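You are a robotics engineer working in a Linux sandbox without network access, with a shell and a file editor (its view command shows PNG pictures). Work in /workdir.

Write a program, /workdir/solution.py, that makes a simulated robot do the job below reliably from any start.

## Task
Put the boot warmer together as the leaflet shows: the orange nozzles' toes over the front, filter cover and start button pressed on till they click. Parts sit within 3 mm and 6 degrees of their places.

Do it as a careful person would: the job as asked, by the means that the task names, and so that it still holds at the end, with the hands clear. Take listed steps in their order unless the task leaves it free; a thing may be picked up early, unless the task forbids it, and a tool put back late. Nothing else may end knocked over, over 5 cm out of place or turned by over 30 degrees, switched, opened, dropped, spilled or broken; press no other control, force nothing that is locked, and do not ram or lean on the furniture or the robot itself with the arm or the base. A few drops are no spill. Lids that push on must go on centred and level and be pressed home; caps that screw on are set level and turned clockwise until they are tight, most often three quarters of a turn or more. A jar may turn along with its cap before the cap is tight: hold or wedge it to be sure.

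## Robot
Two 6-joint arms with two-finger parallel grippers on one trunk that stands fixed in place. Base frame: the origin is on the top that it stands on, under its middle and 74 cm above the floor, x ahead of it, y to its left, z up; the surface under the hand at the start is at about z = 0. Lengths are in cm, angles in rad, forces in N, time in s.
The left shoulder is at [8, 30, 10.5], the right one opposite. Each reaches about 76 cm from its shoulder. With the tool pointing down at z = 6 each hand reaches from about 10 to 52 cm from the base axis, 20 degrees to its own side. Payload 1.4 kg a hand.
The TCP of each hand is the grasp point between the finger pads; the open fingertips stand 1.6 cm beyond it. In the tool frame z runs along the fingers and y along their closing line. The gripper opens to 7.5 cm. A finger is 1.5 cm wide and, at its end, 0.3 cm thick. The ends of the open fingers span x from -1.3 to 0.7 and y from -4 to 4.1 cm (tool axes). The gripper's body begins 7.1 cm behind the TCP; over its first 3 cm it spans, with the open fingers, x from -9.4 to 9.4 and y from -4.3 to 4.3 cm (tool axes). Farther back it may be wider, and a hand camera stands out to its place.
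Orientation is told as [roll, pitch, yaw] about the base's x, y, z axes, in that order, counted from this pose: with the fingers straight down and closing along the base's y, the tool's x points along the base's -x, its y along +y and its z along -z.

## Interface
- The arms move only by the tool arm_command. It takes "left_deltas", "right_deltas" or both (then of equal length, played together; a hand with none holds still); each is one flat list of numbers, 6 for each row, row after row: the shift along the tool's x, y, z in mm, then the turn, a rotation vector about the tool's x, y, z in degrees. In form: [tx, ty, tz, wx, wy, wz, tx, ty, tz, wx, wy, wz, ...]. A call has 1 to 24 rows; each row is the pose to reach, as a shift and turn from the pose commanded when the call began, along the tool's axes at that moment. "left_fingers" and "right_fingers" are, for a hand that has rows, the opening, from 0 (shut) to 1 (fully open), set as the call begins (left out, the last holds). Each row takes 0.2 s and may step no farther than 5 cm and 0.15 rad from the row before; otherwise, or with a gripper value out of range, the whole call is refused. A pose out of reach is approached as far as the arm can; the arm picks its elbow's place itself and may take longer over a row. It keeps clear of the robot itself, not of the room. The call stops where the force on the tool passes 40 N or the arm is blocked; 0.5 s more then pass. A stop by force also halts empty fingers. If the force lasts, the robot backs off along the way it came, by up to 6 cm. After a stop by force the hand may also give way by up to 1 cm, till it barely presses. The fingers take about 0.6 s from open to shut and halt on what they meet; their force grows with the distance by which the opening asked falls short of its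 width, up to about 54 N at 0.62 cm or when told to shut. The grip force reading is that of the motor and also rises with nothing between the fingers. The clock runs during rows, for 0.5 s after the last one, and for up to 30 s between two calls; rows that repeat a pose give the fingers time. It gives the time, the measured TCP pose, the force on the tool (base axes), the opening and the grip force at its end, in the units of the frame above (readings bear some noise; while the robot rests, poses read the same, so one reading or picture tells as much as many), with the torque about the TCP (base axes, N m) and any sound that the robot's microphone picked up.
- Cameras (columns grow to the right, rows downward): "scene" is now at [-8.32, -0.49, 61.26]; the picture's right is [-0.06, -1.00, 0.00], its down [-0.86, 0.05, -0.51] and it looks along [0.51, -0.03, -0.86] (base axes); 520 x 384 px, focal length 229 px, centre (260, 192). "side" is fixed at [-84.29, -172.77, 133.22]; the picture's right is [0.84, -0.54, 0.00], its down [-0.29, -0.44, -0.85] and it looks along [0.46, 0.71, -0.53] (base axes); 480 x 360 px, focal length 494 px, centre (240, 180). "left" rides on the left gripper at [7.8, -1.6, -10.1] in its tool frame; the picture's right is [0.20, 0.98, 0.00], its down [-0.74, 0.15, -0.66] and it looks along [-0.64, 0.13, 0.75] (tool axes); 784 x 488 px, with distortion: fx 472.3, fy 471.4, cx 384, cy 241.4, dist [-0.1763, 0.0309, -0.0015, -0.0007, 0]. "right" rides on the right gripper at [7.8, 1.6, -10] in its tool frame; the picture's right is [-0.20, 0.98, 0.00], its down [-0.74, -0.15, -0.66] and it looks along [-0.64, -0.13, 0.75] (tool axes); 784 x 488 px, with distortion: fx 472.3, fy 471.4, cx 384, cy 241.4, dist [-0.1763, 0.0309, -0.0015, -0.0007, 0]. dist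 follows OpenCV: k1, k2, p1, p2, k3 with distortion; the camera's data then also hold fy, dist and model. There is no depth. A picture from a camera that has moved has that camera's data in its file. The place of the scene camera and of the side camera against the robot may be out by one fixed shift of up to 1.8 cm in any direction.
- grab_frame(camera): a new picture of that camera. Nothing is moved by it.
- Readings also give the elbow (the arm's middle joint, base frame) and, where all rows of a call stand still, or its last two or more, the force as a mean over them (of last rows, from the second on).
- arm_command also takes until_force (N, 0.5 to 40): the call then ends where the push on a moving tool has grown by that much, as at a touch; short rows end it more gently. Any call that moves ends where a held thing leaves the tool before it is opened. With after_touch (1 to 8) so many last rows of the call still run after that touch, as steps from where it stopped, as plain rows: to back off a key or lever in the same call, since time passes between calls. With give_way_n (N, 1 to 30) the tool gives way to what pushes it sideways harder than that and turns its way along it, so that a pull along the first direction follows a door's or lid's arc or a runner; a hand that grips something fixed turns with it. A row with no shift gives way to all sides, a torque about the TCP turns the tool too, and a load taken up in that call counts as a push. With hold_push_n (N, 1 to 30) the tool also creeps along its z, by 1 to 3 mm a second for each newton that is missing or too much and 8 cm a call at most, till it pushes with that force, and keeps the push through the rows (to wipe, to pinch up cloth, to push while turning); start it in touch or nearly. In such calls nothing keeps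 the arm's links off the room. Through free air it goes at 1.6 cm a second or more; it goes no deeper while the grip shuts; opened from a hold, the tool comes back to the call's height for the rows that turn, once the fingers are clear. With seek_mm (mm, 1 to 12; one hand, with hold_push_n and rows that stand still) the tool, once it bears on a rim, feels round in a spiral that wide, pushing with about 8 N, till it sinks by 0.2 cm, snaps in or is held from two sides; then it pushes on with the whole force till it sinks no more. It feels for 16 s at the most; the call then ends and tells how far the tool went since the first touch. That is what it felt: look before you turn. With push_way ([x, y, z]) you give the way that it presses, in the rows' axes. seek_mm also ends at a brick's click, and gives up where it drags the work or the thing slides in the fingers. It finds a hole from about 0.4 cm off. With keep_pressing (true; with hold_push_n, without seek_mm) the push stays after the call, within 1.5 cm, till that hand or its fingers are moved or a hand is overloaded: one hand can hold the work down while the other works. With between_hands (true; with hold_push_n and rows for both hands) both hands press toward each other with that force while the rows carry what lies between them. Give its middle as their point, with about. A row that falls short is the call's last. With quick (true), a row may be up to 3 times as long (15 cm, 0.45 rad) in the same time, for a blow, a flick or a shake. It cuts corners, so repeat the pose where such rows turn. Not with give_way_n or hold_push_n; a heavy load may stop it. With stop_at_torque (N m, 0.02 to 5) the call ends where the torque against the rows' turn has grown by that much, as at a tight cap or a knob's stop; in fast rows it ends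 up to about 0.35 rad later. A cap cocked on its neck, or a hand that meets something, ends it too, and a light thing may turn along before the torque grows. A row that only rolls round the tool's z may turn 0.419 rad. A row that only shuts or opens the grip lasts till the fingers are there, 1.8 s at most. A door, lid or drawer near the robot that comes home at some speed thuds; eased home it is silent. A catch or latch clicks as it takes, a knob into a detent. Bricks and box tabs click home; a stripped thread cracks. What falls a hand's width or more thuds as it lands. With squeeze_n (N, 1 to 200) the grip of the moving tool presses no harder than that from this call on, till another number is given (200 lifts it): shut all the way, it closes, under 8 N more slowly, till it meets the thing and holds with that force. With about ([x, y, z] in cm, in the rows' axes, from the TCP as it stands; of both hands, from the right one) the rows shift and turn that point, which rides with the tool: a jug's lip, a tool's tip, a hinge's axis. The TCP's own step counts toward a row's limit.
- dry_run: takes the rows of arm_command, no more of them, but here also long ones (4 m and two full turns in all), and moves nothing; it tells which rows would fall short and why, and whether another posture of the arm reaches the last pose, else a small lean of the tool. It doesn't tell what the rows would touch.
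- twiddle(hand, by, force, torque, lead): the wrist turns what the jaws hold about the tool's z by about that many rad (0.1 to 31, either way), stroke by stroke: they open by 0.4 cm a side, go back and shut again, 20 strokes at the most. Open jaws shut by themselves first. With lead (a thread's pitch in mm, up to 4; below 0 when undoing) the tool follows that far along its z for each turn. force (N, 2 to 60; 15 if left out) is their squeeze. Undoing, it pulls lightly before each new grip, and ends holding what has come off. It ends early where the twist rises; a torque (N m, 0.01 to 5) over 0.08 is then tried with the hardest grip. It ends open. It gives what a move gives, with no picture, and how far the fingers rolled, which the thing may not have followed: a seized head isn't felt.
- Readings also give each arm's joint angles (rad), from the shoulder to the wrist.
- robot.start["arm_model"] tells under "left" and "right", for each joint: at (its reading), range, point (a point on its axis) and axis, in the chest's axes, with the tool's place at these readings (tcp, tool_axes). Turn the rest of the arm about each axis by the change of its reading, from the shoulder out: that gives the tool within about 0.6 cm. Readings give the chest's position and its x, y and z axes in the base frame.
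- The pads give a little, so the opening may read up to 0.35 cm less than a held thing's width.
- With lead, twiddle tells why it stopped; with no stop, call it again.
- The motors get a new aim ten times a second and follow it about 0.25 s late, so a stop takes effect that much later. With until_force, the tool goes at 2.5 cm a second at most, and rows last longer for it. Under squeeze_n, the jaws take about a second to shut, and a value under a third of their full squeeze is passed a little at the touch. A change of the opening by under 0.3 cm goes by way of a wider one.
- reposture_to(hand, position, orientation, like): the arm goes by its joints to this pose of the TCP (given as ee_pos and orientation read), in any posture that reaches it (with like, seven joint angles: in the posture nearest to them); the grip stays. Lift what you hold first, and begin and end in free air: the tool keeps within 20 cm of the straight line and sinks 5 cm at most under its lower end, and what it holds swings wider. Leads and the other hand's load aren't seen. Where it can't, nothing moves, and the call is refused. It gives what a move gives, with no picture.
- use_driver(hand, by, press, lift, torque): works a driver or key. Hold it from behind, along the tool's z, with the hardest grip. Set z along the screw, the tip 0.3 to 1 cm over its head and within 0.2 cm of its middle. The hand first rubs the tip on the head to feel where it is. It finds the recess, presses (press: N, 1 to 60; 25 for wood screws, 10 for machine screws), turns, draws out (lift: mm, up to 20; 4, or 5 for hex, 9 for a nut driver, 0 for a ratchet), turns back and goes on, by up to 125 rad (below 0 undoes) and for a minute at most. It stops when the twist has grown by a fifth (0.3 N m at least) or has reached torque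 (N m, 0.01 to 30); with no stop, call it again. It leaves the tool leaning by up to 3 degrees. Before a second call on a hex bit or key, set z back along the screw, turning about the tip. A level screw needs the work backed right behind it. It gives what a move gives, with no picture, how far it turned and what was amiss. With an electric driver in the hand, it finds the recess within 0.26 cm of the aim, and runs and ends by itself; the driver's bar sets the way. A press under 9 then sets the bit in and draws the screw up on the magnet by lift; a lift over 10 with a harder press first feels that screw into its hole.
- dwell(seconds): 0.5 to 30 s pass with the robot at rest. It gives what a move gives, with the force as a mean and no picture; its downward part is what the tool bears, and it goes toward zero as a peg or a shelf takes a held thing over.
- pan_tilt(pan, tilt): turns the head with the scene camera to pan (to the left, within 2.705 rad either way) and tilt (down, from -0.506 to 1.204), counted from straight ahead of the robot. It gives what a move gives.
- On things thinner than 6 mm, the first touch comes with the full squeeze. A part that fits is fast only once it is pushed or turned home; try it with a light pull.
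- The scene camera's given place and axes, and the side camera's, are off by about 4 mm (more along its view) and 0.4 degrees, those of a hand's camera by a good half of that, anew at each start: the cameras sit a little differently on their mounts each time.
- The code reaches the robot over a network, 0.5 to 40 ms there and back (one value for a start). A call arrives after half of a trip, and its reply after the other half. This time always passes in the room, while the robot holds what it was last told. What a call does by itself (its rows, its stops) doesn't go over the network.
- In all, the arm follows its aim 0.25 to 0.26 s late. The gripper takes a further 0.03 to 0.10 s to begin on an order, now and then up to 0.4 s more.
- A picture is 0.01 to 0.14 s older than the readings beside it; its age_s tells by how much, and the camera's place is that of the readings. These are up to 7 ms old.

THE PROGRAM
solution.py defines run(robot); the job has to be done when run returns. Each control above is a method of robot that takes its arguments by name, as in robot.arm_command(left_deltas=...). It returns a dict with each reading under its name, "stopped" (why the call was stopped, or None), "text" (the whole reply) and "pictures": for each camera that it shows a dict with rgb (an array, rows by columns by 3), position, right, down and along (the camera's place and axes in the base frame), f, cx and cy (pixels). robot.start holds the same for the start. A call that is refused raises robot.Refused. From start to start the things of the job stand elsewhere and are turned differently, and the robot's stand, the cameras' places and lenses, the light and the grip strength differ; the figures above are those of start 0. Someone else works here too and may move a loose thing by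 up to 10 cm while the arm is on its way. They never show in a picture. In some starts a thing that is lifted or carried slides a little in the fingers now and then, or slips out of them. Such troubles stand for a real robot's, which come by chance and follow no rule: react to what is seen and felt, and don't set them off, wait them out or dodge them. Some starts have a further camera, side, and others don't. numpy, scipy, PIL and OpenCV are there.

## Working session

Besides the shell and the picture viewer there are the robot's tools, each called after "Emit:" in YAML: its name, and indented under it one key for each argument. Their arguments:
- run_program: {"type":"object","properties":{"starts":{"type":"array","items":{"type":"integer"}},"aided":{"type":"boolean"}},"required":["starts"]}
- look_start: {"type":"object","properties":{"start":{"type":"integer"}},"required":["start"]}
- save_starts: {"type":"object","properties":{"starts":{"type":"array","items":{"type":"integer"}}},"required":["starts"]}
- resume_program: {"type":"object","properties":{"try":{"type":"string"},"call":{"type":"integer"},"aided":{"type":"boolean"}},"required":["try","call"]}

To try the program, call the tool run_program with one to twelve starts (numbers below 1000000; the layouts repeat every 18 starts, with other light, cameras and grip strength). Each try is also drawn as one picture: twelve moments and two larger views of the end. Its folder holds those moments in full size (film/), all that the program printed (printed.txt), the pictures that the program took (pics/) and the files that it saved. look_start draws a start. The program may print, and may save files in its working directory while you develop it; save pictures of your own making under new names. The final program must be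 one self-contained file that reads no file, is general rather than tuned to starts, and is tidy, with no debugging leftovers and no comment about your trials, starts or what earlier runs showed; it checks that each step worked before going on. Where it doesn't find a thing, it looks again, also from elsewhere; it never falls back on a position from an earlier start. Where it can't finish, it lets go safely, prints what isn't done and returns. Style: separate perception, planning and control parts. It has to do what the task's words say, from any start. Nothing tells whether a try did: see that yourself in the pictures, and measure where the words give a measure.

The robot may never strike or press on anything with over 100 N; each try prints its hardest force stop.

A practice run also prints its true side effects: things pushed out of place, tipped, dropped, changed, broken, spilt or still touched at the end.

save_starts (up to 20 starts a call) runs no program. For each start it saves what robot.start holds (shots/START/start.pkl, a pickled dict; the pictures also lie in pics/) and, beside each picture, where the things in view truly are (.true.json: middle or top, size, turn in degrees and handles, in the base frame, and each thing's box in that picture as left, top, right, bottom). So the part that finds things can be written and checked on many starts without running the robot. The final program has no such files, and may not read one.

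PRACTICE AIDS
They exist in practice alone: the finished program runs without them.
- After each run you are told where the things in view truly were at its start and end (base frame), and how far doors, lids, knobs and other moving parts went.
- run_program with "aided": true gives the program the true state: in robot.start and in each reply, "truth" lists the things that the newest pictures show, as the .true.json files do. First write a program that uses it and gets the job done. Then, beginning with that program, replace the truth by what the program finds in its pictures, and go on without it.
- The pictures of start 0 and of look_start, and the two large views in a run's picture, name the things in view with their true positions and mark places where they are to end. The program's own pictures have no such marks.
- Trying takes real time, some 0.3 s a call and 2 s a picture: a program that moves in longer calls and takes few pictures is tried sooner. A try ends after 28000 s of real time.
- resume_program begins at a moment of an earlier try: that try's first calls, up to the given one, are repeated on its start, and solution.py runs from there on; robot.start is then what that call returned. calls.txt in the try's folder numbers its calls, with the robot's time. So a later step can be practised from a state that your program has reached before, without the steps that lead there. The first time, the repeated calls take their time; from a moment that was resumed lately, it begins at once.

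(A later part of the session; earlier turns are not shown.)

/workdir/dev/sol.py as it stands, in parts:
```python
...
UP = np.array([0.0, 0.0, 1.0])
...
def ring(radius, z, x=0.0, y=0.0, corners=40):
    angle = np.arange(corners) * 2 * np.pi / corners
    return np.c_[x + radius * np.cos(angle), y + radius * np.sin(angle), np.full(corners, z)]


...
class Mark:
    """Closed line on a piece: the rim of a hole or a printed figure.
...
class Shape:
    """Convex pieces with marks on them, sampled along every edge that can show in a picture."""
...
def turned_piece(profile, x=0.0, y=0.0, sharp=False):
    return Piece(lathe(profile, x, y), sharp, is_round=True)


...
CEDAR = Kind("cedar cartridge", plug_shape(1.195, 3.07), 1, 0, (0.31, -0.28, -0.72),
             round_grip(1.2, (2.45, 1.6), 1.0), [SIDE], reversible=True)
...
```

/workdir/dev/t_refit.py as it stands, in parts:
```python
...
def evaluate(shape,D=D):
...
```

```bash
cd /workdir && cat src/20_models.py
```

```text
# ======================================================================================
# Models of the parts and of the robot
# ======================================================================================

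def ring(radius, z, x=0.0, y=0.0, corners=40):
    angle = np.arange(corners) * 2 * np.pi / corners
    return np.c_[x + radius * np.cos(angle), y + radius * np.sin(angle), np.full(corners, z)]


def lathe(profile, x=0.0, y=0.0, corners=40):
    return np.vstack([ring(radius, z, x, y, corners) for radius, z in profile])


def box(xs, ys, zs):
    return np.array(list(itertools.product(xs, ys, zs)), float)


def rounded(points, radius):
    """Corners of the hull of balls about the points."""
    around, rise = np.meshgrid((np.arange(12) + 0.5) * np.pi / 6, (np.arange(6) - 2.5) * np.pi / 6)
    ball = np.stack([np.cos(around) * np.cos(rise), np.sin(around) * np.cos(rise), np.sin(rise)], -1)
    return (points[:, None] + radius * ball.reshape(-1, 3) / np.cos(np.pi / 12) ** 2).reshape(-1, 3)


def rectangle(xs, ys, z):
    """Loop that runs counter-clockwise seen from above."""
    return np.array([(xs[0], ys[0], z), (xs[1], ys[0], z), (xs[1], ys[1], z), (xs[0], ys[1], z)])


def spread(starts, ends, gap):
    """Evenly spaced samples on line segments: segment index, point and step."""
    counts = np.maximum(1, np.round(norm(ends - starts) / gap)).astype(int)
    index = np.repeat(np.arange(len(starts)), counts)
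    rank = np.arange(len(index)) - np.repeat(np.cumsum(counts) - counts, counts) + 0.5
    steps = ((ends - starts) / counts[:, None])[index]
    return index, starts[index] + steps * rank[:, None], steps


def thin_out(points, cell):
    return points[np.unique(np.round(points / cell), axis=0, return_index=True)[1]]


@dataclass
class Piece:
    """Convex piece of a shape; the corners of a sharp one show as edges in pictures."""
    corners: np.ndarray
    sharp: bool = False
    is_round: bool = False


@dataclass
class Mark:
    """Closed line on a piece: the rim of a hole or a printed figure.

    shade is 1 if the side to the left of the line is darker, -1 if lighter, 0 if unknown.
    width is that of the figure, which a picture has to resolve.
    """
    loop: np.ndarray
    normal: np.ndarray
    piece: int = 0
    shade: int = 1
    width: float = np.inf


class Shape:
    """Convex pieces with marks on them, sampled along every edge that can show in a picture."""

    def __init__(self, pieces, marks=(), gap=0.3):
        self.pieces, self.planes, rows = pieces, [], []
        for number, piece in enumerate(pieces):
            hull = ConvexHull(piece.corners)
            normals = hull.equations[:, :3]
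            self.planes.append(np.unique(hull.equations.round(4), axis=0))
            face, corner = np.nonzero(hull.neighbors > np.arange(len(normals))[:, None])
            other = hull.neighbors[face, corner]
            flatness = (normals[face] * normals[other]).sum(1)
            ends = [piece.corners[hull.simplices[face, (corner + k) % 3]] for k in (1, 2)]
            edge, points, steps = spread(*ends, gap)
            row = (points, steps, normals[face][edge], normals[other][edge], (flatness[edge] < 0.5) & piece.sharp,
                   np.full(len(edge), number), np.zeros(len(edge)), np.full(len(edge), np.inf))
            rows.append([column[flatness[edge] < 0.99999] for column in row])
        for mark in marks:
            edge, points, steps = spread(mark.loop, np.roll(mark.loop, -1, 0), gap)
            normals = np.broadcast_to(mark.normal, mark.loop.shape)[edge]
            rows.append((points, steps, normals, normals, np.ones(len(edge), bool),
                         *(np.full(len(edge), value) for value in (mark.piece, mark.shade, mark.width))))
        (self.points, self.steps, self.normal_a, self.normal_b, self.drawn, self.piece_of,
         self.shade, self.width) = (np.concatenate(column) for column in zip(*rows))
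        bounds = np.array([(piece.corners.min(0), piece.corners.max(0)) for piece in pieces])
        self.centres, self.halves = bounds.mean(1), (bounds[:, 1] - bounds[:, 0]) / 2
        self.low, self.high = bounds[:, 0].min(0), bounds[:, 1].max(0)
        self.middle, self.radius = (self.low + self.high) / 2, norm(self.high - self.low) / 2
        self.skin = thin_out(self.points, max(0.7, self.radius / 4))
        self.templates = {}

    def outline(self, eye, finest):
        """Indices of the samples that the eye sees as silhouette or as drawn edges no finer than that."""
        rays = unit(eye - self.points)
        a, b = (rays * self.normal_a).sum(1), (rays * self.normal_b).sum(1)
        facing = np.maximum(a, b)
        drawn = self.drawn & (facing > 0.12) & (self.width * np.maximum(facing, 0.12) > finest)
        shown = np.nonzero(((a > 0) != (b > 0)) | drawn)[0]
        return shown[~self.hides(eye, self.points[shown], own_piece=self.piece_of[shown])]

    def hides(self, eye, points, grow=-0.03, own_piece=None):
        """Which points the shape, grown by a margin, hides from the eye."""
        rays = points - eye
        hidden = np.zeros(len(points), bool)
        for number, (planes, centre, half) in enumerate(zip(self.planes, self.centres, self.halves)):
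            along = np.clip(rays @ (centre - eye) / (rays * rays).sum(1), 0, 1)
            near = (norm(eye + rays * along[:, None] - centre) < norm(half) + abs(grow)) & ~hidden
            if own_piece is not None:
                near &= own_piece != number
            if near.any():
                slope = rays[near] @ planes[:, :3].T
                cut = (grow - planes[:, :3] @ eye - planes[:, 3]) / np.where(np.abs(slope) < 1e-9, 1e-9, slope)
                enters = np.where(slope < 0, cut, 0).max(1, initial=0)
                hidden[near] = enters < np.where(slope >= 0, cut, 1).min(1, initial=1)
        return hidden

    def template(self, sector, level, count=48):
        """Evenly spread samples of the outline seen from a direction given in steps of 10 degrees."""
        if (sector, level) not in self.templates:
            around, rise = sector * 10 * DEG, level * 10 * DEG
            way = np.array([np.cos(around) * np.cos(rise), np.sin(around) * np.cos(rise), np.sin(rise)])
            shown = self.outline(self.middle + 60 * way, finest=0.5)
            length = np.cumsum(norm(np.cross(self.steps[shown], way)))
            self.templates[sector, level] = shown[np.searchsorted(length, (np.arange(count) + 0.5) / count * length[-1])]
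        return self.templates[sector, level]

    def distance(self, points):
        """Signed distance of points from the pieces; if anything, it is told too short."""
        nearest = np.full(points.shape[:-1], np.inf)
        for piece, planes, centre, half in zip(self.pieces, self.planes, self.centres, self.halves):
            offset = np.abs(points - centre)
            beyond = offset - half
            if piece.is_round:
                beyond = np.stack([norm(offset[..., :2]) - half[0], beyond[..., 2]], -1)
            distance = norm(np.maximum(beyond, 0)) + np.minimum(beyond.max(-1), 0)
            if len(planes) < 36:
                distance = np.maximum(distance, (points @ planes[:, :3].T + planes[:, 3]).max(-1))
            nearest = np.minimum(nearest, distance)
        return nearest

    def box_distance(self, points):
        """Signed distance of points from the box that encloses the whole shape."""
        beyond = np.abs(points - self.middle) - (self.high - self.low) / 2
        return norm(np.maximum(beyond, 0)) + np.minimum(beyond.max(-1), 0)


def mouth(radius, x=0.0, shade=1):
    """Rim of a hole in a thing's underside."""
    return Mark(ring(radius, 0, x)[::-1], -UP, shade=shade)


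def turned_piece(profile, x=0.0, y=0.0, sharp=False):
    return Piece(lathe(profile, x, y), sharp, is_round=True)


TABLE = (-3, 66), (-72, 72)
DECK, PAN_FLOOR, BLOCK_TOP, SPIGOT_TOP, PEG_TOP, NECK = 5.0, 0.4, 6.8, 7.2, 5.9, 1.8
GREY_LENGTH, BLACK_LENGTH, BARREL, SOCKET = 10.34, 7.3, 2.0, 1.75
PITCH = 7.2
SPIGOTS = [(number * PITCH, 4.2) for number in (-1.5, -0.5, 0.5, 1.5)]
FILTER_WELL, CEDAR_WELL, BLOCK, PEG = (-9.1, -4.8), (-4.7, -4.8), (-7.0, -4.8), (9.5, -5.0)


def base_shape():
    """The warmer's base; its front, with the wells and the button's peg, faces -y."""
    housing = rounded(box((-14.35, 14.35), (-8.35, 8.35), (0.35, DECK - 0.65)), 0.63)
    pieces = [Piece(housing), Piece(box((-11.5, -2.5), (-7.0, -2.6), (DECK, BLOCK_TOP)), sharp=True),
              turned_piece([(0.4, DECK), (0.4, PEG_TOP)], *PEG, sharp=True)]
    marks = [Mark(ring(1.68, BLOCK_TOP, *FILTER_WELL), UP, 1), Mark(ring(1.28, BLOCK_TOP, *CEDAR_WELL), UP, 1)]
    for x, y in SPIGOTS:
        marks.append(Mark(ring(1.28, SPIGOT_TOP, x, y), UP, len(pieces)))
        pieces.append(turned_piece([(1.62, DECK), (1.62, SPIGOT_TOP - 0.6), (1.33, SPIGOT_TOP)], x, y))
    return Shape(pieces, marks)


def pan_shape():
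    length, width, wall, height = 14.0, 2.8, 0.25, 1.56
    boxes = [box((-length, length), (-width, width), (0, PAN_FLOOR))]
    for side in (1, -1):
        boxes.append(box((-length, length), (side * width, side * (width - wall)), (0, height)))
        boxes.append(box((side * length, side * (length - wall)), (-width, width), (0, height)))
    holes = [Mark(ring(1.73, PAN_FLOOR, x), UP, shade=0) for x, _ in SPIGOTS]
    return Shape([Piece(corners) for corners in boxes], holes + [mouth(1.73, x, shade=0) for x, _ in SPIGOTS])


def tube_shape(length):
    neck = [(1.63, length - NECK), (1.63, length - 0.45), (1.31, length)]
    return Shape([turned_piece([(BARREL, 0), (BARREL, length - NECK)]), turned_piece(neck)],
                 [Mark(ring(1.29, length), UP, 1), mouth(SOCKET)])


def teal_shape():
    profile = np.array([(BARREL, 0), (BARREL, 3.2), (1.39, 6.0), (0.98, 6.67), (0.7, 6.8)])
    stripes = []
    for z, shade in itertools.product((3.7, 4.4, 5.1), (1, -1)):
        z -= 0.09 * shade
        loop = ring(np.interp(z, profile[:, 1], profile[:, 0]), z)
        stripes.append(Mark(loop, unit(loop * [1, 1, 0]) + 0.2 * UP, shade=shade, width=0.18))
    return Shape([turned_piece(profile)], stripes + [mouth(SOCKET)])


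def orange_shape():
    """The boot nozzle; its toe points along -y, and the flanks of its head are bevelled."""
    profile = np.array([(0, 1.93, 2.88), (0, 1.94, 5.47), (0, 1.68, 5.9), (0, 1.17, 6.24), (0, -1.28, 6.41),
                        (0, -4.26, 5.67), (0, -4.6, 5.38), (0, -4.6, 4.27), (0, -2.14, 2.87)])
    flank = 0.96 * profile + 0.04 * np.array([0, -1.2, 4.7])
    head = np.vstack([outline + (side * x, 0, 0) for outline, x in ((profile, 1.68), (flank, 1.78)) for side in (1, -1)])
    return Shape([turned_piece([(1.99, 0), (1.99, 3.02)]), Piece(head)], [mouth(SOCKET)])


def button_shape():
    profile = [(1.36, 0), (1.41, 0.05), (1.41, 1.41), (1.34, 1.6), (1.23, 1.69), (1.08, 1.72)]
    return Shape([turned_piece(profile)], [mouth(0.5)], gap=0.2)


def cover_shape():
    slots = [Mark(rectangle((x - 0.15, x + 0.15), (-1.75, 1.75), 3.8), UP, width=0.3)
             for x in 0.9 * np.arange(-4, 5)]
    rim = Mark(rectangle((-4.6, 4.6), (-2.3, 2.3), 0)[::-1], -UP, shade=0)
    return Shape([Piece(box((-4.93, 4.93), (-2.635, 2.635), (0, 3.78)), sharp=True)], slots + [rim])


def finger_pieces(side, opening=0.0):
    """Tip, root and rack of the finger that lies toward side * y of the tool."""
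    knee = [(0.65, 0.74, -1.18), (0.65, 0, -1.18), (-2.95, 0.07, -1.18), (-2.95, 0.5, -1.18)]
    tip = [(0.62, 0, 1.52), (0.62, 0.28, 1.52), (-0.61, 0, 1.48), (-0.61, 0.15, 1.48)]
    root = [(0.6, 2.35, -4.9), (0.65, 2.4, -6.3), (0.65, 0.3, -6.3), (-7.7, 0.4, -6.5), (-7.7, 1.0, -6.5),
            (-1.5, 2.4, -6.5)]
    rack = box((-7.0, 0.8), (-3.9 if side < 0 else 0.0, 2.3), (-8.0, -6.4 if side < 0 else -7.0))
    return [Piece((np.array(corners) + (0, opening / 2, 0)) * [1, side, 1]) for corners in (tip + knee, knee + root, rack)]


def jaws_shape(opening):
    """Both fingers as the hand's camera sees them, without the seams between their pieces."""
    shape = Shape(finger_pieces(1, opening)[:2] + finger_pieces(-1, opening)[:2], gap=0.2)
    seam = (np.abs(shape.points[:, 2] + 1.18) < 0.01) | (shape.points[:, 2] < -6.2)
    shape.normal_b[seam] = shape.normal_a[seam]
    return shape


def leaflet_shape():
    """The leaflet's board, which leans back from its foot toward +x."""
    board = carry(turn("y", 35 * DEG), box((0, 0.2), (-21.7, 21.7), (0, 30.7)))
    return Shape([Piece(board)], gap=0.6)


@dataclass
class Grip:
    """Way to hold a thing, in its frame: the pads close across the azimuth, on one of the anchors."""
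    azimuth: float
    width: float
    anchors: list
    depth: float = 0.0  # how far beyond the TCP the anchor lies
    spares: list = field(default_factory=list)  # further anchors, for when the others will not do


@dataclass(eq=False)
class Kind:
    """A kind of thing.

    symmetry: turns about z that leave it the same (0 for any turn).
    colour: its red/green and blue/green log ratios and its brightness, against the table.
    falls: the directions in its frame that can point down once it has fallen over.
    aliases: the poses, relative to its own, in which much of its outline still fits.
    """
    name: str
    shape: Shape
    count: int
    symmetry: int
    colour: tuple
    grips: list = field(default_factory=list)
    falls: list = field(default_factory=list)
    reversible: bool = False  # the same upside down
    aliases: tuple = ()

    def turns(self, step=15 * DEG):
        """The poses, relative to its own, in which it looks the same."""
        count = self.symmetry or round(2 * np.pi / step)
        return turn("z", np.arange(count) * 2 * np.pi / count)

    def equivalents(self):
        """Its turns, and those upside down if it is reversible."""
        flips = [np.eye(4)] + [shift(z=self.shape.high[2]) @ turn("x", np.pi)] * self.reversible
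        return np.concatenate([flip @ self.turns() for flip in flips])

    def rests(self, propped=False):
        """The poses in which it can lie with its middle over the origin, upright first; propped, it may also lean."""
        corners = np.vstack([piece.corners for piece in self.shape.pieces])
        leans = [(np.sin(lean * DEG), 0, -np.cos(lean * DEG)) for lean in (30, 60, 120) if propped]
        rests = [shift(*-self.shape.middle[:2])]
        for down in unit(np.array(self.falls + leans, float).reshape(-1, 3)):
            axis = np.cross(down, -UP) if down[2] < 0.999 else np.array([1.0, 0.0, 0.0])
            lying = from_twist(np.r_[0, 0, 0, unit(axis) * np.arccos(-down[2])])
            rests.append(shift(*-carry(lying, self.shape.middle)[:2], -carry(lying, corners)[:, 2].min()) @ lying)
        return rests


def round_grip(radius, heights, depth=0.0, spares=()):
    return [Grip(0.0, 2 * radius, [(0, 0, z) for z in heights], depth, [(0, 0, z) for z in spares])]


def plug_shape(radius, height):
    return Shape([turned_piece([(radius, 0), (radius, height)], sharp=True)], gap=0.2)


SIDE, FLANK = (1, 0, 0), (0, 1, 0)
ONE_PITCH_OFF, HEEL_FOR_TOE = (shift(x=PITCH), shift(x=-PITCH)), (shift(y=-2.6) @ turn("z", np.pi),)
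BASE = Kind("base", base_shape(), 1, 1, (-0.04, 0.06, -0.71), aliases=ONE_PITCH_OFF)
LEAFLET = Kind("leaflet", leaflet_shape(), 1, 1, (0.03, -0.05, -0.05))
PAN = Kind("drip pan", pan_shape(), 1, 2, (-0.27, 0.40, -0.58),
           [Grip(0.0, 5.6, [(x, 0, 0.95) for x in (0, 1.5, -1.5, 3, -3)], 1.0, [(x, 0, 1.3) for x in np.linspace(-6, 6, 13)]),
            Grip(0.0, 0.25, [], 1.0, [(x, y, 1.4) for x in (0, 2, -2, 4, -4) for y in (2.675, -2.675)])],
           [UP, FLANK], aliases=ONE_PITCH_OFF)
CEDAR = Kind("cedar cartridge", plug_shape(1.195, 3.07), 1, 0, (0.31, -0.28, -0.72),
             round_grip(1.2, (2.45, 1.6), 1.0), [SIDE], reversible=True)
FILTER = Kind("air filter", plug_shape(1.59, 3.03), 1, 0, (0.0, 0.0, 0.2),
              round_grip(1.6, (2.45, 1.6), 1.0), [SIDE], reversible=True)
BUTTON = Kind("start button", button_shape(), 1, 0, (0.97, -0.07, -0.88), round_grip(1.4, (0.95,), 1.0), [SIDE, UP])
COVER = Kind("filter cover", cover_shape(), 1, 2, (-0.03, 0.04, -0.25),
             [Grip(0.0, 5.28, [(0, 0, 2.3)], 0.0, [(x, 0, 3.2) for x in (-3, 0, 3)])], [UP, FLANK, SIDE])
GREY = Kind("grey tube", tube_shape(GREY_LENGTH), 4, 0, (-0.03, 0.02, -0.68),
            round_grip(BARREL, (6.3, 4.5), spares=(2.0, 3.2, 7.5)), [SIDE, UP])
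BLACK = Kind("black tube", tube_shape(BLACK_LENGTH), 2, 0, (0.0, -0.01, -1.44),
             round_grip(BARREL, (3.5,), spares=(1.5, 4.6)), [SIDE, UP])
TEAL = Kind("teal nozzle", teal_shape(), 2, 0, (-0.61, 0.05, -0.92),
            round_grip(BARREL, (2.2,), spares=(1.1,)), [SIDE, (0.98, 0, 0.21)])
ORANGE = Kind("orange nozzle", orange_shape(), 2, 1, (0.5, -0.5, -0.48),
              [Grip(side * np.pi / 2, 3.52, [(0, -0.3, 4.9)], 0.5) for side in (1, -1)]
              + [Grip(azimuth, 6.5, [(0, -1.32, 4.9)], 0.3) for azimuth in (0, np.pi)],
              [(1, -0.05, 0), (-1, -0.05, 0), FLANK, (0, 0.08, 1), (0, -0.25, 0.97), (0, -0.86, -0.51)], aliases=HEEL_FOR_TOE)
KINDS = [BASE, LEAFLET, PAN, ORANGE, TEAL, BUTTON, CEDAR, COVER, FILTER, GREY, BLACK]


@dataclass(eq=False)
class Slot:
    """Place of a part, with its seat in the base's frame."""
    kind: Kind
    seat: np.ndarray
    depth: float          # how far the part sinks once it has met its counterpart
    below: object = None  # the slot of the part that it stands on
    drop: float = 0.4     # how far above its seat it is let go
    hurdle: float = 0.0   # how far something that it has to clear stands above its counterpart
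    fiddly: bool = False  # it takes a second camera to line the part up
    clicks: bool = False
    part: object = None   # the body that fills it

    @property
    def done(self):
        return self.part is not None and (self.part.latched or not self.clicks)


def leaflet_steps():
    """The leaflet's steps after the first, each with the slots that it fills in any order."""
    def on_top(kind, below):
        return Slot(kind, below.seat @ shift(z=below.kind.shape.high[2] - NECK), NECK, below, fiddly=kind is ORANGE)

    def in_well(kind, well):
        return Slot(kind, shift(*well, DECK), BLOCK_TOP - DECK, fiddly=True)

    pan = Slot(PAN, shift(0, SPIGOTS[0][1], DECK), SPIGOT_TOP - DECK, drop=0.0)
    tubes = [Slot(GREY, shift(x, y, DECK + PAN_FLOOR), SPIGOT_TOP - DECK - PAN_FLOOR, pan) for x, y in SPIGOTS]
    risers = [on_top(BLACK, tube) for tube in (tubes[0], tubes[3])]
    return [[pan],
            [in_well(CEDAR, CEDAR_WELL), in_well(FILTER, FILTER_WELL)],
            [Slot(BUTTON, shift(*PEG, DECK), PEG_TOP - DECK, drop=0.2, fiddly=True, clicks=True),
             Slot(COVER, shift(*BLOCK, DECK), BLOCK_TOP - DECK, drop=0.3, hurdle=1.4, fiddly=True, clicks=True)],
            tubes,
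            [on_top(TEAL, tube) for tube in tubes[1:3]],
            risers,
            [on_top(ORANGE, riser) for riser in risers]]


def balls_along(start, end, radius):
    """Rows of (x, y, z, radius) that cover a rod."""
    count = int(np.ceil(norm(np.subtract(end, start)) / (0.8 * radius))) + 1
    return np.c_[np.linspace(start, end, count), np.full(count, radius)]


PLATE = Shape([Piece(box((-3.6, 3.4), (-10, 10), (0, 0.2)))], gap=0.6)  # under each arm's column
FINGERS = {side: Shape(finger_pieces(side), gap=0.2) for side in (1, -1)}
FINGER_BRACE = np.vstack([np.linspace((-3.0, y, -1.2), (-8.6, y, -4.9), 8) for y in (0.2, 1.3)])  # room to leave behind a finger
FINGER_SKINS = {side: np.vstack([thin_out(shape.points[shape.piece_of < 2], 0.8), FINGER_BRACE * [1, side, 1]])
                for side, shape in FINGERS.items()}
FINGER_TIP = np.array([(x, 0.0, 1.52) for x in (-0.61, 0.62)])
FULL_OPENING = 7.5
SHOULDER_BALLS = np.vstack([balls_along((0, y, 0), (0, y, 5.5), 3.5) for y in (-1.4, 1.4)])
LINK_BALLS = [
    np.vstack([SHOULDER_BALLS, balls_along((0, 0, 9), (0, 0, 19), 4.0), balls_along((0, 0, 20), (0, 0, 26.4), 5.6)]),
    balls_along((-6, 0, 2), (0, 0, 25.2), 4.4),
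    balls_along((-4.5, 0, 5.5), (1, 0, 4), 4.2),
    np.vstack([balls_along((-4.4, 0, -17), (-4.4, 0, -10.2), 3.5)]
              + [balls_along((x, -3.4, -8.6), (x, 3.4, -8.6), 1.8) for x in (-8.0, -5.4, -2.8, -0.2)]
              + [balls_along((1, 0, -10.5), (6, 0, -11), 1.7)])]
CAMERA_RADIUS = 2.3
POLE_BALLS = np.vstack([[(0, 0, 0, 7.0)], balls_along((0, 0, 5), (-2, 0, 12), 4.2),
                        balls_along((-2, 0, 12), (-15, 0, 45), 2.8), balls_along((-15, 0, 45), (-15, 0, 62), 2.8)])
```

```bash
cd /workdir && cat src/60_job.py
```

```text
class Job:
    """Puts the parts together, one move a round; each round begins with a check of the whole scene."""

    MOST_ROUNDS, MOST_VIEWS, MOST_TRIES, MOST_FAILURES, MOST_IMPASSES = 70, 16, 6, 12, 2
    UNSEEN_HEIGHT = 8.5

    def __init__(self, robot):
        self.robot = robot
        self.world = World(robot.start)
        self.planner = Planner(self.world)
        self.arms = {hand: Arm(robot, hand, self.planner) for hand in self.world.hands}
        self.steps, self.slots = self.world.steps, self.world.slots
        self.transfer = None   # the move of the part that a hand holds
        self.attempts = []     # hand, body and grasp (None for a press) of what was tried and has not worked
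        self.uncalibrated, self.sought, self.impasses = list(self.world.hands), None, 0
        dbg.start(self)  #dbg

    def aversion(self, hand, body, grasp):
        """Extra cost of what resembles a failed attempt; it stays below that of setting a part down on the way."""
        failed = [tried for by, what, tried in self.attempts
                  if by is hand and what is body and (tried is None) == (grasp is None)]
        total = sum(0.7 + (grasp is not None and np.allclose(tried.tool, grasp.tool, atol=0.25)) for tried in failed)
        return STOP_COST * np.tanh(total / STOP_COST)

    # Looking

    def look(self, camera, subject=None):
        """Takes a picture and refines what it shows; also tells whether that includes the subject."""
        reply = self.robot.grab_frame(camera=camera.name)
        dbg.frame(reply)  #dbg
        sight = self.world.sight(camera, reply["pictures"][camera.name])
        seen = self.world.refresh(sight, subject)
        dbg.looked(self, sight)  #dbg
        if subject and subject.lost:
            self.world.give_up(subject)
            self.world.discover(sight)
        return sight, seen

    def visit(self, target, distance, subject=None, side=0.0):
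        """Looks at a point with the nearer free hand that can; returns its sight, or None."""
        hands = [hand for hand in self.world.hands if not hand.held]
        for hand in sorted(hands, key=lambda hand: norm(target - hand.kinematics.origin)):
            if not self.world.other(hand).held:
                self.arms[self.world.other(hand)].park()
            q = self.planner.viewpoint(hand, target, distance, subject, side, margin=6.0)
            if q is not None:
                self.arms[hand].travel(q, FULL_OPENING)
                return self.look(hand.camera, subject)[0]
        return None

    def search(self, overview, finds):
        """Looks from elsewhere for what is missing: where it last was, then wherever it may be hidden.

        What turns up after it was lost gets a second look from another side.
        """
        chances = SearchMap(self.world, overview)
        chances.note(finds, 60)
        for kind in KINDS:
            for body in self.world.adrift(kind):
                body.doubted = True
        for side in np.resize([0, 40, -40], self.MOST_VIEWS) * DEG:
            subject = next(iter(self.world.doubted()), None)
            if subject:
                subject.doubted = False
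            elif not self.world.missing():
                break
            sight = self.visit(subject.middle() if subject else chances.best_spot(), 30 if subject else 34, subject, side)
            if sight is not None:
                finds = self.world.discover(sight)
                chances.rule_out(sight)
                chances.note(finds, 30)
                dbg.found(self)  #dbg

    def calibrate(self, arm):
        """Learns an arm's errors from a few views of the base."""
        for distance, side, tilt in ((34, 0, 30), (26, 45, 20), (26, -45, 40)):
            q = self.planner.viewpoint(arm.hand, self.world.base.middle(), distance, self.world.base, side * DEG, tilt * DEG, 5.0)
            if q is not None:
                arm.travel(q)
                sight, _ = self.look(arm.hand.camera)
                self.world.see_robot(sight)
                self.world.discover(sight)
        arm.park()

    def sits(self, body, slot, above=0.0):
        aside, height, angle = self.planner.misfit(body, slot)
        dbg.log(f"  misfit {body.kind.name} {aside:.2f} {height:.2f} {angle / DEG:.1f}") if aside < 3 and (above or aside > 0.2 or abs(height) > 0.3 or angle > 2 * DEG) else None  #dbg
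        return not body.lost and aside < 0.45 and height < 0.5 + above and angle < 4 * DEG

    def check_slots(self):
        """Finds out which slots are filled; a part that seems not to sit gets a closer look."""
        for slot in reversed(self.slots):
            body = slot.part
            if body in self.world.on_base() and not self.sits(body, slot):
                body.pin(self.world.base, slot.seat)
                if not any(above.below is slot and above.part for above in self.slots):
                    self.visit(body.middle(), 19 + body.shape.radius, body)
            slot.part = next((other for other in self.world.on_base()
                              if other.kind is slot.kind and self.sits(other, slot)), None)
            if slot.part and not slot.part.seated:
                slot.part.pin(self.world.base, slot.seat)
            if body and body is not slot.part:
                body.seated = body.latched = False
                raise Setback(f"the {slot.kind.name} is not in its place")

    def check_grip(self):
        """Finds out whether the part that was being carried is still in the fingers."""
        arm, body = self.arms[self.transfer.hand], self.transfer.body
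        arm.grip(0)
        if arm.hand.opening < min(1.0, self.transfer.grasp.width - 0.5):
            print(f"The {body.kind.name} has fallen.")
            body.set_down(shift(*body.middle()[:2]) @ body.kind.rests()[0], 3.0, 30)
            body.lost = True
            arm.hand.held = self.transfer = None

    def review(self):
        """Gets the empty hands out of the way and brings all that is known up to date."""
        if self.transfer:
            self.check_grip()
        for arm in self.arms.values():
            arm.back_off() if arm.hand.held else arm.park()
        sight, _ = self.look(self.world.scene_camera)
        if not self.world.bodies:
            self.world.see_robot(sight)
        finds = self.world.discover(sight)
        dbg.found(self)  #dbg
        try:
            self.planner.floor = self.UNSEEN_HEIGHT if self.world.missing() else 0.0
            while self.uncalibrated and BASE not in self.world.missing() and not self.transfer:
                self.calibrate(self.arms[self.uncalibrated.pop()])
            if self.world.doubted() or self.world.missing() not in ([], self.sought):
                self.search(sight, finds)
                self.world.discover(sight, caution=0.0)
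        finally:
            self.planner.floor = 0.0
        self.sought = self.world.missing()
        if BASE in self.sought or self.uncalibrated and not self.transfer:
            self.sought = None
            raise Setback("the base was not to be seen")
        self.check_slots()
        self.park_empty_hands()

    def park_empty_hands(self):
        for arm in self.arms.values():
            if not arm.hand.held:
                arm.park()

    # Handling

    def pick(self, transfer):
        """Takes hold of a part and lifts it."""
        arm, hand, body, grasp = self.arms[transfer.hand], transfer.hand, transfer.body, transfer.grasp
        planned = transfer.pick_pose()
        arm.travel(arm.joints_for(planned @ shift(z=-STANDOFF)), grasp.wide)
        seen = False
        for back in (2.5, 0.0):
            body.loosen(0.05 * body.slack())
            seen |= self.look(hand.camera, body)[1]
            if not seen and back == 0:
                self.world.give_up(body)
            if body.lost:
                if self.aversion(hand, body, grasp) > 2:
                    hand.doubt()
                    self.uncalibrated.append(hand)
                raise Setback(f"the {body.kind.name} is not where it was")
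            moved = norm(to_twist(inverse(planned) @ transfer.pick_pose()) * np.repeat([1, 8], 3))
            *aside, ahead = (inverse(hand.pose()) @ transfer.pick_pose())[:3, 3]
            dbg.log(f"  pick moved {moved:.2f} aside {np.hypot(*aside):.2f} back {back}")  #dbg
            if moved > 2.0 or back == 0 and np.hypot(*aside) > 0.9:
                raise Setback(f"the {body.kind.name} has moved")
            if np.hypot(*aside) > 0.7:
                arm.glide(transfer.pick_pose() @ shift(z=-ahead))
            arm.glide(transfer.pick_pose() @ shift(z=-back))
        arm.settle(transfer.pick_pose(), 0.13)
        arm.expect(transfer.pick_pose(), 0.7)
        slip = to_twist(inverse(hand.pose()) @ transfer.pick_pose()) * [1, 0, 1, 0, 1, 0]
        arm.grip(0)
        if not -0.5 < hand.opening - grasp.width < 0.3:
            arm.grip(grasp.wide)
            body.loosen(body.slack())
            raise Setback(f"the fingers did not close on the {body.kind.name} as they should")
        local = from_twist(slip) @ inverse(grasp.tool)
        body.attach(hand, local, reframe(spreads((0.3, 0.1, 0.3), (1.5, 3, 1.5)), inverse(local)))
        body.seated = body.latched = False
        hand.held, self.transfer = body, transfer
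        for slot in self.slots:
            slot.part = None if slot.part is body else slot.part
        arm.glide(shift(z=LIFT) @ hand.pose())
        dbg.fault(self, "lift", transfer)  #dbg
        body.loosen(0.1 * body.slack())
        if not self.look(hand.camera, body)[1] and body.lost:
            raise Setback(f"the {body.kind.name} has not come up with the fingers")

    def let_go(self, transfer):
        self.arms[transfer.hand].grip(transfer.grasp.loose)
        transfer.hand.held = self.transfer = None

    def withdraw(self, transfer):
        """Draws the open fingers back from a part and looks at it."""
        transfer.body.loosen(0.05 * transfer.body.slack())
        self.arms[transfer.hand].glide(transfer.hand.pose() @ shift(z=-STANDOFF))
        return self.look(transfer.hand.camera, transfer.body)[1]

    def set_down(self, transfer):
        """Puts the held part on the table."""
        arm, hand, body = self.arms[transfer.hand], transfer.hand, transfer.body
        arm.travel(arm.joints_for(shift(z=LIFT) @ transfer.goal @ inverse(body.local)))
        self.look(hand.camera, body)
        for height in (1.0, 0.3, -0.15):
            arm.glide(shift(z=height) @ transfer.goal @ inverse(body.local), 0.6)
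        self.let_go(transfer)
        body.set_down(transfer.goal, 0.4, 3)
        self.withdraw(transfer)

    def watch(self, transfer, cameras):
        """Measures how the held part stands to the base."""
        transfer.body.loosen(0.1 * transfer.body.slack())
        self.world.base.loosen(self.world.base.sliding(0.05, 0.2))
        for camera in cameras:
            self.look(camera, transfer.body if camera is transfer.hand.camera else None)
        if transfer.body.lost or self.world.base.lost:
            raise Setback(f"the {(transfer.body if transfer.body.lost else self.world.base).kind.name} is not where it should be")

    def second_camera(self, transfer):
        """Brings the free hand to where it sees the held part from the side; else the head's camera has to do."""
        hand = self.world.other(transfer.hand)
        q = self.planner.cross_view(hand, transfer.body)
        if q is None or self.planner.path(hand, q) is None:
            return self.world.scene_camera
        self.arms[hand].travel(q, FULL_OPENING)
        return hand.camera

    def insert(self, transfer):
        """Lines the held part up with its slot and lowers it; where it catches, lifts it and tries again."""
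        arm, hand, body, slot = self.arms[transfer.hand], transfer.hand, transfer.body, transfer.slot
        facing = turn("z", yaw_of(inverse(self.planner.seat(slot)) @ transfer.goal))

        def tool_at(height):
            return shift(*nudge, height) @ self.planner.seat(slot) @ facing @ inverse(body.local)

        def sinks_to(height):
            for _ in range(2):
                arm.glide(tool_at(height), 0.35, tolerance=3.0)
                if self.planner.misfit(body, slot)[1] < height + 0.4:
                    return True
            return False

        hover, cameras, nudge = slot.depth + slot.hurdle + HOVER, [hand.camera], np.zeros(2)
        arm.travel(arm.joints_for(tool_at(hover)))
        dbg.fault(self, "hover", transfer)  #dbg
        for attempt in range(self.MOST_TRIES):
            if len(cameras) == 1 and (slot.fiddly or attempt):
                cameras.append(self.second_camera(transfer))
            self.watch(transfer, cameras)
            self.check_room(transfer, tool_at(hover if attempt == 0 else slot.depth + 1), tool_at(slot.drop + 0.6))
            if attempt == 0:
                arm.settle(tool_at(hover - 1), 0.5, tries=2)
            arm.glide(tool_at(slot.depth + 0.5))
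            self.watch(transfer, cameras)
            arm.settle(tool_at(slot.depth + 0.4), 0.15, body.local[:3, 3])
            if sinks_to(slot.depth - 0.75):
                if slot.depth - 0.75 > slot.drop:
                    sinks_to(slot.drop - 0.1)
                self.watch(transfer, cameras)
                if self.sits(body, slot, slot.drop):
                    return
            nudge = self.planner.nudge(hand, body, attempt)
            arm.relax()
            arm.settle(shift(z=slot.depth + 1 - self.planner.misfit(body, slot)[1]) @ hand.pose(), 0.25, tries=2)
        raise Setback(f"the {body.kind.name} does not go in")

    def check_room(self, transfer, start, end):
        """Makes sure that the hand is where it was meant to be and has a free way between two poses."""
        hand = transfer.hand
        q = np.array([self.arms[hand].joints_for(tool) for tool in between(start, end, np.linspace(0, 1, 4))])
        if norm(start[:3, 3] - hand.pose()[:3, 3]) > 3.0 or self.planner.clearance(hand, q, hand.opening).min() < -0.1:
            raise Setback(f"the {transfer.body.kind.name} or its place has shifted")

    def put_in(self, transfer):
        """Puts the held part into its slot and checks that it stays there."""
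        body, slot = transfer.body, transfer.slot
        self.insert(transfer)
        self.let_go(transfer)
        body.pin(self.world.base, slot.seat)
        slot.part = body
        self.world.base.loosen(self.world.base.sliding(0.2, 0.7))
        self.withdraw(transfer)
        if not self.sits(body, slot):
            raise Setback(f"the {body.kind.name} seems not to have stayed in its place")

    def press(self, body, hand, tool):
        """Presses a part home with the shut fingers, harder and harder until it clicks."""
        arm = self.arms[hand]
        self.attempts.append((hand, body, None))
        arm.travel(arm.joints_for(shift(z=LIFT) @ body.pose() @ tool), FULL_OPENING)
        before = body.middle()
        if not self.look(hand.camera, body)[1] and body.lost or norm(body.middle() - before) > 1.5:
            raise Setback(f"the {body.kind.name} is not where it was")
        arm.grip(0)
        arm.glide(shift(z=0.8) @ body.pose() @ tool)
        arm.settle(shift(z=0.6) @ body.pose() @ tool, 0.2, FINGER_TIP[1])
        arm.glide(shift(z=-0.3) @ body.pose() @ tool, 0.35)
        for force in range(8, 33, 6):
            if not body.latched:
                arm.push(force, FINGER_TIP[1])
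        arm.relax()
        arm.glide(shift(z=LIFT) @ hand.pose())
        self.world.base.loosen(self.world.base.sliding(0.2, 0.7))
        if not body.latched:
            raise Setback(f"the {body.kind.name} has not clicked")

    # Deciding

    def open_slots(self):
        """What is left of the first step that is not done."""
        return next(filter(None, ([slot for slot in step if not slot.done] for step in self.steps)), [])

    def choose(self, slots, loose):
        """The next move toward filling the slots with loose parts; what lies astray on the base is taken first."""
        strays = [body for body in loose if body.parent is self.world.base]
        if strays:
            loose = [max(strays, key=lambda body: body.middle()[2])]
        slots = [slot for slot in slots if any(body.kind is slot.kind for body in loose)]
        if slots:
            slot = self.planner.hardest_slot(slots, loose)
            loose = [body for body in loose if body.kind is slot.kind]
            transfer = self.planner.transfer(loose, slot, self.aversion)
        elif strays:
            transfer = self.planner.detour(loose[0], 1.4, 10, None, self.aversion)
        else:
            raise Impasse("a part is not to be found")
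        if transfer is None or not np.isfinite(transfer.cost):
            transfer = next(filter(None, (self.planner.make_room(body, self.aversion) for body in loose)), None)
        if transfer is None:
            raise Impasse(f"there is no way to take the {loose[0].kind.name} to its place")
        return transfer

    def advance(self, slots):
        """Makes one move toward finishing the slots."""
        unlatched = [slot for slot in slots if slot.part]
        if self.transfer:
            hand, body = self.transfer.hand, self.transfer.body
            hopeful = not body.lost and self.aversion(hand, body, self.transfer.grasp) < 2
            transfer = self.planner.onward(self.transfer, [slot for slot in slots if hopeful and not slot.part])
            if transfer is None:
                raise Impasse(f"there is no place for the {body.kind.name}")
        elif unlatched:
            body = unlatched[0].part
            presses = sum(what is body and grasp is None for _, what, grasp in self.attempts)
            if presses % 3 < 2 and (plan := self.planner.press_pose(body, self.aversion)):
                return self.press(body, *plan)
            self.attempts.append((None, body, None))
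            transfer = self.choose(unlatched[:1], [body])
        else:
            seated = [slot.part for slot in self.slots]
            transfer = self.choose(slots, [body for body in self.world.bodies
                                           if body.kind.grips and body.located and body not in seated])
        dbg.transfer(transfer)  #dbg
        if sum(what is transfer.body for _, what, _ in self.attempts) >= self.MOST_FAILURES:
            raise Impasse(f"the {transfer.body.kind.name} will not go into its place")
        self.attempts.append((transfer.hand, transfer.body, transfer.grasp))
        if not self.transfer:
            self.pick(transfer)
        self.transfer = transfer
        self.put_in(transfer) if transfer.slot else self.set_down(transfer)
        self.attempts.pop()

    def reconsider(self, impasse):
        """Doubts the poses of the parts that are due, and has them sought anew, before giving up."""
        self.impasses += 1
        if self.impasses > self.MOST_IMPASSES:
            raise impasse
        for body in self.world.bodies:
            if not body.seated and any(slot.kind is body.kind for slot in self.open_slots()):
                self.world.give_up(body)
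        self.sought = None

    def assemble(self):
        for arm in self.arms.values():
            arm.rise()
        self.go_on()  #dbg
    def go_on(self):  #dbg
        for _ in range(self.MOST_ROUNDS):
            dbg.checkpoint(self)  #dbg
            try:
                self.review()
                if not self.open_slots() and not self.transfer:
                    return
                self.advance(self.open_slots())
            except (Setback, self.robot.Refused) as setback:
                print(f"Setback: {setback}.")
                dbg.log("SETBACK", setback)  #dbg
            except Impasse as impasse:
                dbg.log("IMPASSE", impasse)  #dbg
                self.reconsider(impasse)
        raise Impasse("there were too many setbacks")

    def finish(self):
        """Sets down what is still held, takes the hands away and tells what is not done."""
        for _ in range(3):
            try:
                if self.transfer and (transfer := self.planner.onward(self.transfer, [])):
                    self.set_down(transfer)
            except (Setback, self.robot.Refused) as setback:
                print(f"Setback: {setback}.")
            self.park_empty_hands()
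        left = [slot.kind.name for slot in self.slots if not slot.done]
        print("Not done: " + ", ".join(left) + "." if left else "The boot warmer is put together.")


def run(robot):
    if dbg.experiment(robot, globals()): return  #dbg
    job = Job(robot)
    try:
        job.assemble()
    except (Impasse, Setback, robot.Refused) as reason:
        print(f"Cannot go on: {reason}.")
    finally:
        job.finish()
```

```bash
cd /workdir && cat dev/t_collect.py dev/t_refit.py dev/t_bias.py dev/ed.py dev/vd.py; ls /tmp/*.pkl
```

```text
"""collect close views of a kind: t_collect.py KIND truthword runs -> /tmp/KIND.pkl"""
from fitdim import *
import gc
dbg.LOG[0]=open('/dev/null','w')
start=pickle.load(open('/workdir/shots/0/start.pkl','rb'))
K=vars(sol)[sys.argv[1]]; word=sys.argv[2]
out=[]; rng=np.random.default_rng(0)
runs=sorted(sum((glob.glob('/workdir/runs/'+a) for a in sys.argv[3:]),[]))
for run in runs:
    try: L,Pp=load_run(run)
    except Exception as e: continue
    c=[]
    for l,f in zip(L,Pp):
        if l['cam']=='scene' or not l['truth']: continue
        for i,(n,p,lost) in enumerate(l['bodies']):
            if n!=K.name or lost: continue
            mid=carry(p,K.shape.middle); d=norm(mid-l['eye'][:3,3])
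            ok=any(word in t['name'] and norm(mid-t['centre'])<1.3 for t in l['truth'])
            v=carry(inverse(l['eye']),mid)
            if d<(28 if any(norm(h[3][:3,3]-mid)<3 for h in l['hands']) else 21) and ok and v[2]>0 and abs(v[0]/v[2])<0.7 and abs(v[1]/v[2])<0.45: c.append((l,f,i,d))
    for k in rng.permutation(len(c))[:140//len(runs)]:
        l,f,i,d=c[k]; W,s=sight_of(l,f,start); b=W.bodies[i]; b.lost=False
        for h in W.hands:
            if norm(h.pose()[:3,3]-b.middle())<2.8 and h.opening<K.grips[0].width+0.2: h.held=b
        P0=inverse(s.camera.pose())@b.pose(); sc=s.screens(b)
        m=s.fit(b.shape,P0,reframe(spreads(0.15,1.5),shift(*b.shape.middle)),sc)
        if m and m.shown>0.45 and m.support>0.6:
            pic=s.picture; pic.edge_maps={}; pic.rgb=None; pic.smooth=pic.smooth.astype(np.float16)
            sc=[(NAME,e,mg) for sh,e,mg in sc for NAME in [next((k.name for k in KINDS if k.shape is sh),None) or next(k for k in FINGERS if FINGERS[k] is sh)]]
            out.append(dict(run=run,n=l['n'],d=d,pic=pic,depth=s.robot_depth.astype(np.float16),screens=sc,pose=m.pose,sup=m.support,eye=l['eye']))
        gc.collect()
print(K.name,len(out),np.mean([o['sup'] for o in out]))
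pickle.dump(out,open(f'/tmp/{sys.argv[1]}.pkl','wb'))
from fitdim import *
from scipy.optimize import least_squares
D=pickle.load(open('/tmp/'+os.environ['KIND']+'.pkl','rb'))
S=[]
for d in D:
    s=Sight.__new__(Sight); s.picture=d['pic']; s.picture.smooth=s.picture.smooth.astype(np.float32); s.robot_depth=d['depth'].astype(np.float32); s.random=np.random.default_rng(0); s.world=None
    d['screens']=[(FINGERS[n] if n in FINGERS else next(k.shape for k in KINDS if k.name==n),e,m) for n,e,m in d['screens']]; d['s']=s
def evaluate(shape,D=D):
    R=[]
    for d in D:
        s=d['s']; P=d['pose']
        for sig in (2.5,1.5,1.2):
            sm,_=s.outline(shape,P,d['screens']); u,n,L=s.trace(shape,P,sm); o,c=s.picture.nearest_edges(u,n,shape.shade[sm],sig)
            w=edge_weight(o,c,sig)*np.minimum(L/8,1)/1.44; J=s.pixel_rates(shape,P,sm,n)
            cov=reframe(spreads(0.15,1.5),shift(*shape.middle)); tw=to_twist(inverse(d['pose'])@P)
            P=P@from_twist(np.linalg.solve(np.eye(6)+cov@J.T@(J*w[:,None]),cov@J.T@(o*w)-tw))
        u,n,L=s.trace(shape,P,sm); o,c=s.picture.nearest_edges(u,n,shape.shade[sm],1.5); L=np.minimum(L/8,1)
        on=c**4/(c**4+0.014**4)/(1+(o/1.1)**4)
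        R.append((on@L/L.sum(),((np.minimum(o*o,6)*(c>0.014)+6*(c<=0.014))@L/L.sum()),d['d']))
    return np.array(R)
def descend(make,x,steps=(0.08,0.04,0.02),scale=None):
    x=np.array(x,float); scale=np.ones(len(x)) if scale is None else scale
    def f(x):
        R=evaluate(make(*x)); return R[:,1].mean(),R
    best,R=f(x); print('start',round(best,4),R[:,0].mean().round(3),flush=True)
    for step in steps:
        for i in range(len(x)):
            for sgn in (1,-1):
                better=False
                while True:
                    y=x.copy(); y[i]+=sgn*step*scale[i]; v,r=f(y)
                    if v<best-0.0005: best,x,R,better=v,y,r,True
                    else: break
                if better: break
        print(step,round(best,4),R[:,0].mean().round(3),np.percentile(R[:,0],[0,5,25]),x.round(3).tolist(),flush=True)
    return x
from fitdim import *
import collections,gc
dbg.LOG[0]=open('/dev/null','w')
start=pickle.load(open('/workdir/shots/0/start.pkl','rb'))
NM={'drip pan':(PAN,.8),'long grey tube':(GREY,5.15),'short black tube':(BLACK,3.65),'orange boot nozzle':(ORANGE,3.16),'teal glove nozzle':(TEAL,3.4),'air filter':(FILTER,1.6),'cedar cartridge':(CEDAR,1.6),'filter cover':(COVER,1.9),'start button':(BUTTON,.87)}
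R=collections.defaultdict(list)
for run in sorted(sum((glob.glob('/workdir/runs/'+a) for a in sys.argv[1:]),[])):
    try: L,Pp=load_run(run)
    except Exception as e: continue
    k=collections.Counter()
    for l,f in zip(L,Pp):
        if l['cam']=='scene' or not l['truth']: continue
        h=l['hands'][l['cam']=='right']; tb=[x for x in l['truth'] if x['name']=='boot warmer base']
        t=[x for x in l['truth'] if x['name'] in NM and norm(h[3][:3,3]-x['centre'])<2.5 and x['centre'][2]-NM[x['name']][1]>6.2 and x.get('tilt',0)<3]
        if not t or not tb or h[2]>6.6: continue
        t=t[0]; kind,zc=NM[t['name']]
        if k[kind]>=3: continue
        k[kind]+=1
        W,s=sight_of(l,f,start); b=min(W.all_of(kind),key=lambda b:norm(b.middle()-t['centre'])); W.hands[l['cam']=='right'].held=b
        if norm(b.middle()-t['centre'])>1.5: continue
        c=np.array(t['centre'])+W.base.middle()-tb[0]['centre']+[0,0,0.15]; sh=kind.shape
        T=shift(*(c-b.middle()))@b.pose()@shift(z=sh.middle[2]-zc); P0=inverse(s.camera.pose())@T
        m=s.fit(sh,P0,reframe(spreads(0.3,1),shift(*sh.middle)),s.screens(b))
        if m:
            e=carry(m.pose,sh.middle)-carry(P0,sh.middle); ray=unit(carry(P0,sh.middle)); w=s.camera.pose()[:3,:3]@e; fw=unit((s.camera.pose()[:3,:3]@ray)[:2])
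            R[kind.name].append((e@ray,w[:2]@fw,w[0]*fw[1]-w[1]*fw[0],w[2],m.support))
        gc.collect()
for k,E in R.items(): E=np.array(E); print(f'{k:16s}',len(E),'ray,fwd,side,z,support',np.median(E,0).round(3),E.std(0).round(2))
def sub(f,a,b,n=1):
    s=open(f).read(); assert s.count(a)>=1,(f,a); assert n==0 or s.count(a)==n,(f,a,s.count(a)); open(f,'w').write(s.replace(a,b))
def cut(f,a,b,new):
    s=open(f).read(); i=s.index(a); j=s.index(b,i) if b else len(s); open(f,'w').write(s[:i]+new+s[j:])
G,M,P,L,C,J=['/workdir/src/'+n+'.py' for n in('10_geometry','20_models','30_perception','40_planning','50_control','60_job')]
# verdict from the last true state of an aided run, or from pasted 'truly, at the end' text on stdin
import sys,pickle,re,numpy as np
SP=[(x,4.2) for x in(-10.8,-3.6,3.6,10.8)]
SEATS={'drip pan':[(0,4.2,5.8)],'long grey tube':[(x,y,10.55) for x,y in SP],'teal glove nozzle':[(x,y,17.3) for x,y in SP[1:3]],
'short black tube':[(x,y,17.55) for x,y in SP[::3]],'orange boot nozzle':[(x,y-1.3,22.6) for x,y in SP[::3]],'air filter':[(-9.1,-4.8,6.6)],'cedar cartridge':[(-4.7,-4.8,6.6)],'filter cover':[(-7,-4.8,6.9)],'start button':[(9.5,-5,5.9)]}
def verdict(T):
    b=[t for t in T if t['name']=='boot warmer base'][0]; a=np.radians(b['yaw']); R=np.array([[np.cos(a),np.sin(a)],[-np.sin(a),np.cos(a)]])
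    worst=0; wz=0; bad=[]; yaws=[]
    for n,seats in SEATS.items():
        c=[t for t in T if t['name']==n]
        for s in seats:
            if not c: bad.append('unseen '+n); continue
            e=[np.r_[R@(np.array(t['centre'][:2])-b['centre'][:2]),t['centre'][2]]-s for t in c]; i=np.argmin(np.linalg.norm(e,axis=1))
            d=np.linalg.norm(e[i][:2]); worst=max(worst,d); wz=max(wz,abs(e[i][2]))
            if np.linalg.norm(e[i])>0.33 or c[i].get('tilt',0)>3 or n in('filter cover','start button') and abs(e[i][2])>0.05: bad.append(f"{n} {np.round(e[i],2)} t{c[i].get('tilt')}")
            if 'orange' in n: yaws.append((c[i]['yaw']-b['yaw']+180)%360-180)
    return f"{'BAD' if bad or max(map(abs,yaws),default=9)>5 else 'OK '} xy {worst:.2f} z {wz:.2f} toes {yaws} {bad or ''}"
if __name__=='__main__':
    for run in sys.argv[1:]:
        f=open(run+'/looks.pkl','rb'); T=None
        while True:
            try: d=pickle.load(f)
            except EOFError: break
            if d['cam']=='scene': T=d['truth']
        print(run,verdict(T),'|',' '.join(open(run+'/printed.txt').read().split())[:400])
/tmp/CEDAR.pkl
/tmp/FILTER.pkl
```

```bash
cd /workdir/dev && cat > /tmp/plug2.py <<'EOF'
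from t_refit import *
K=vars(sol)[os.environ['KIND']]
def old(r,h): return Shape([turned_piece([(r,0),(r,h)],sharp=True)],gap=0.2)
def asym(r,h): return Shape([turned_piece([(r-0.05,0),(r,0.05),(r,h-0.11),(r-0.11,h)])],[Mark(ring(r-0.03,h-0.05),UP,shade=0)],gap=0.2)
def sym(r,h,b=0.1):
    return Shape([turned_piece([(r-b,0),(r,b),(r,h-b),(r-b,h)])],[Mark(ring(r-0.03,h-0.05),UP,shade=0),Mark(ring(r-0.03,0.05)[::-1],-UP,shade=0)],gap=0.2)
r,h0,h=(1.2,3.07,3.185) if K is CEDAR else (1.6,3.03,3.15)
for n,s in (('old',old(r,h0)),('asym',asym(r,h)),('sym',sym(r,h)),('sym+',sym(r,h+0.04))):
    R=evaluate(s); print(n,R.mean(0).round(3),np.percentile(R[:,0],[0,5,25]).round(2))
EOF
for k in CEDAR FILTER; do KIND=$k PYTHONPATH=.:$PYTHONPATH python3 /tmp/plug2.py; done
```

```text
old [ 0.95   0.226 16.585] [0.83 0.87 0.94]
asym [ 0.949  0.225 16.585] [0.85 0.89 0.93]
sym [ 0.946  0.236 16.585] [0.85 0.88 0.92]
sym+ [ 0.938  0.269 16.585] [0.73 0.85 0.91]
old [ 0.833  0.62  16.679] [0.67 0.72 0.8 ]
asym [ 0.857  0.532 16.679] [0.69 0.76 0.83]
sym [ 0.851  0.555 16.679] [0.69 0.75 0.82]
sym+ [ 0.837  0.62  16.679] [0.49 0.69 0.81]
```

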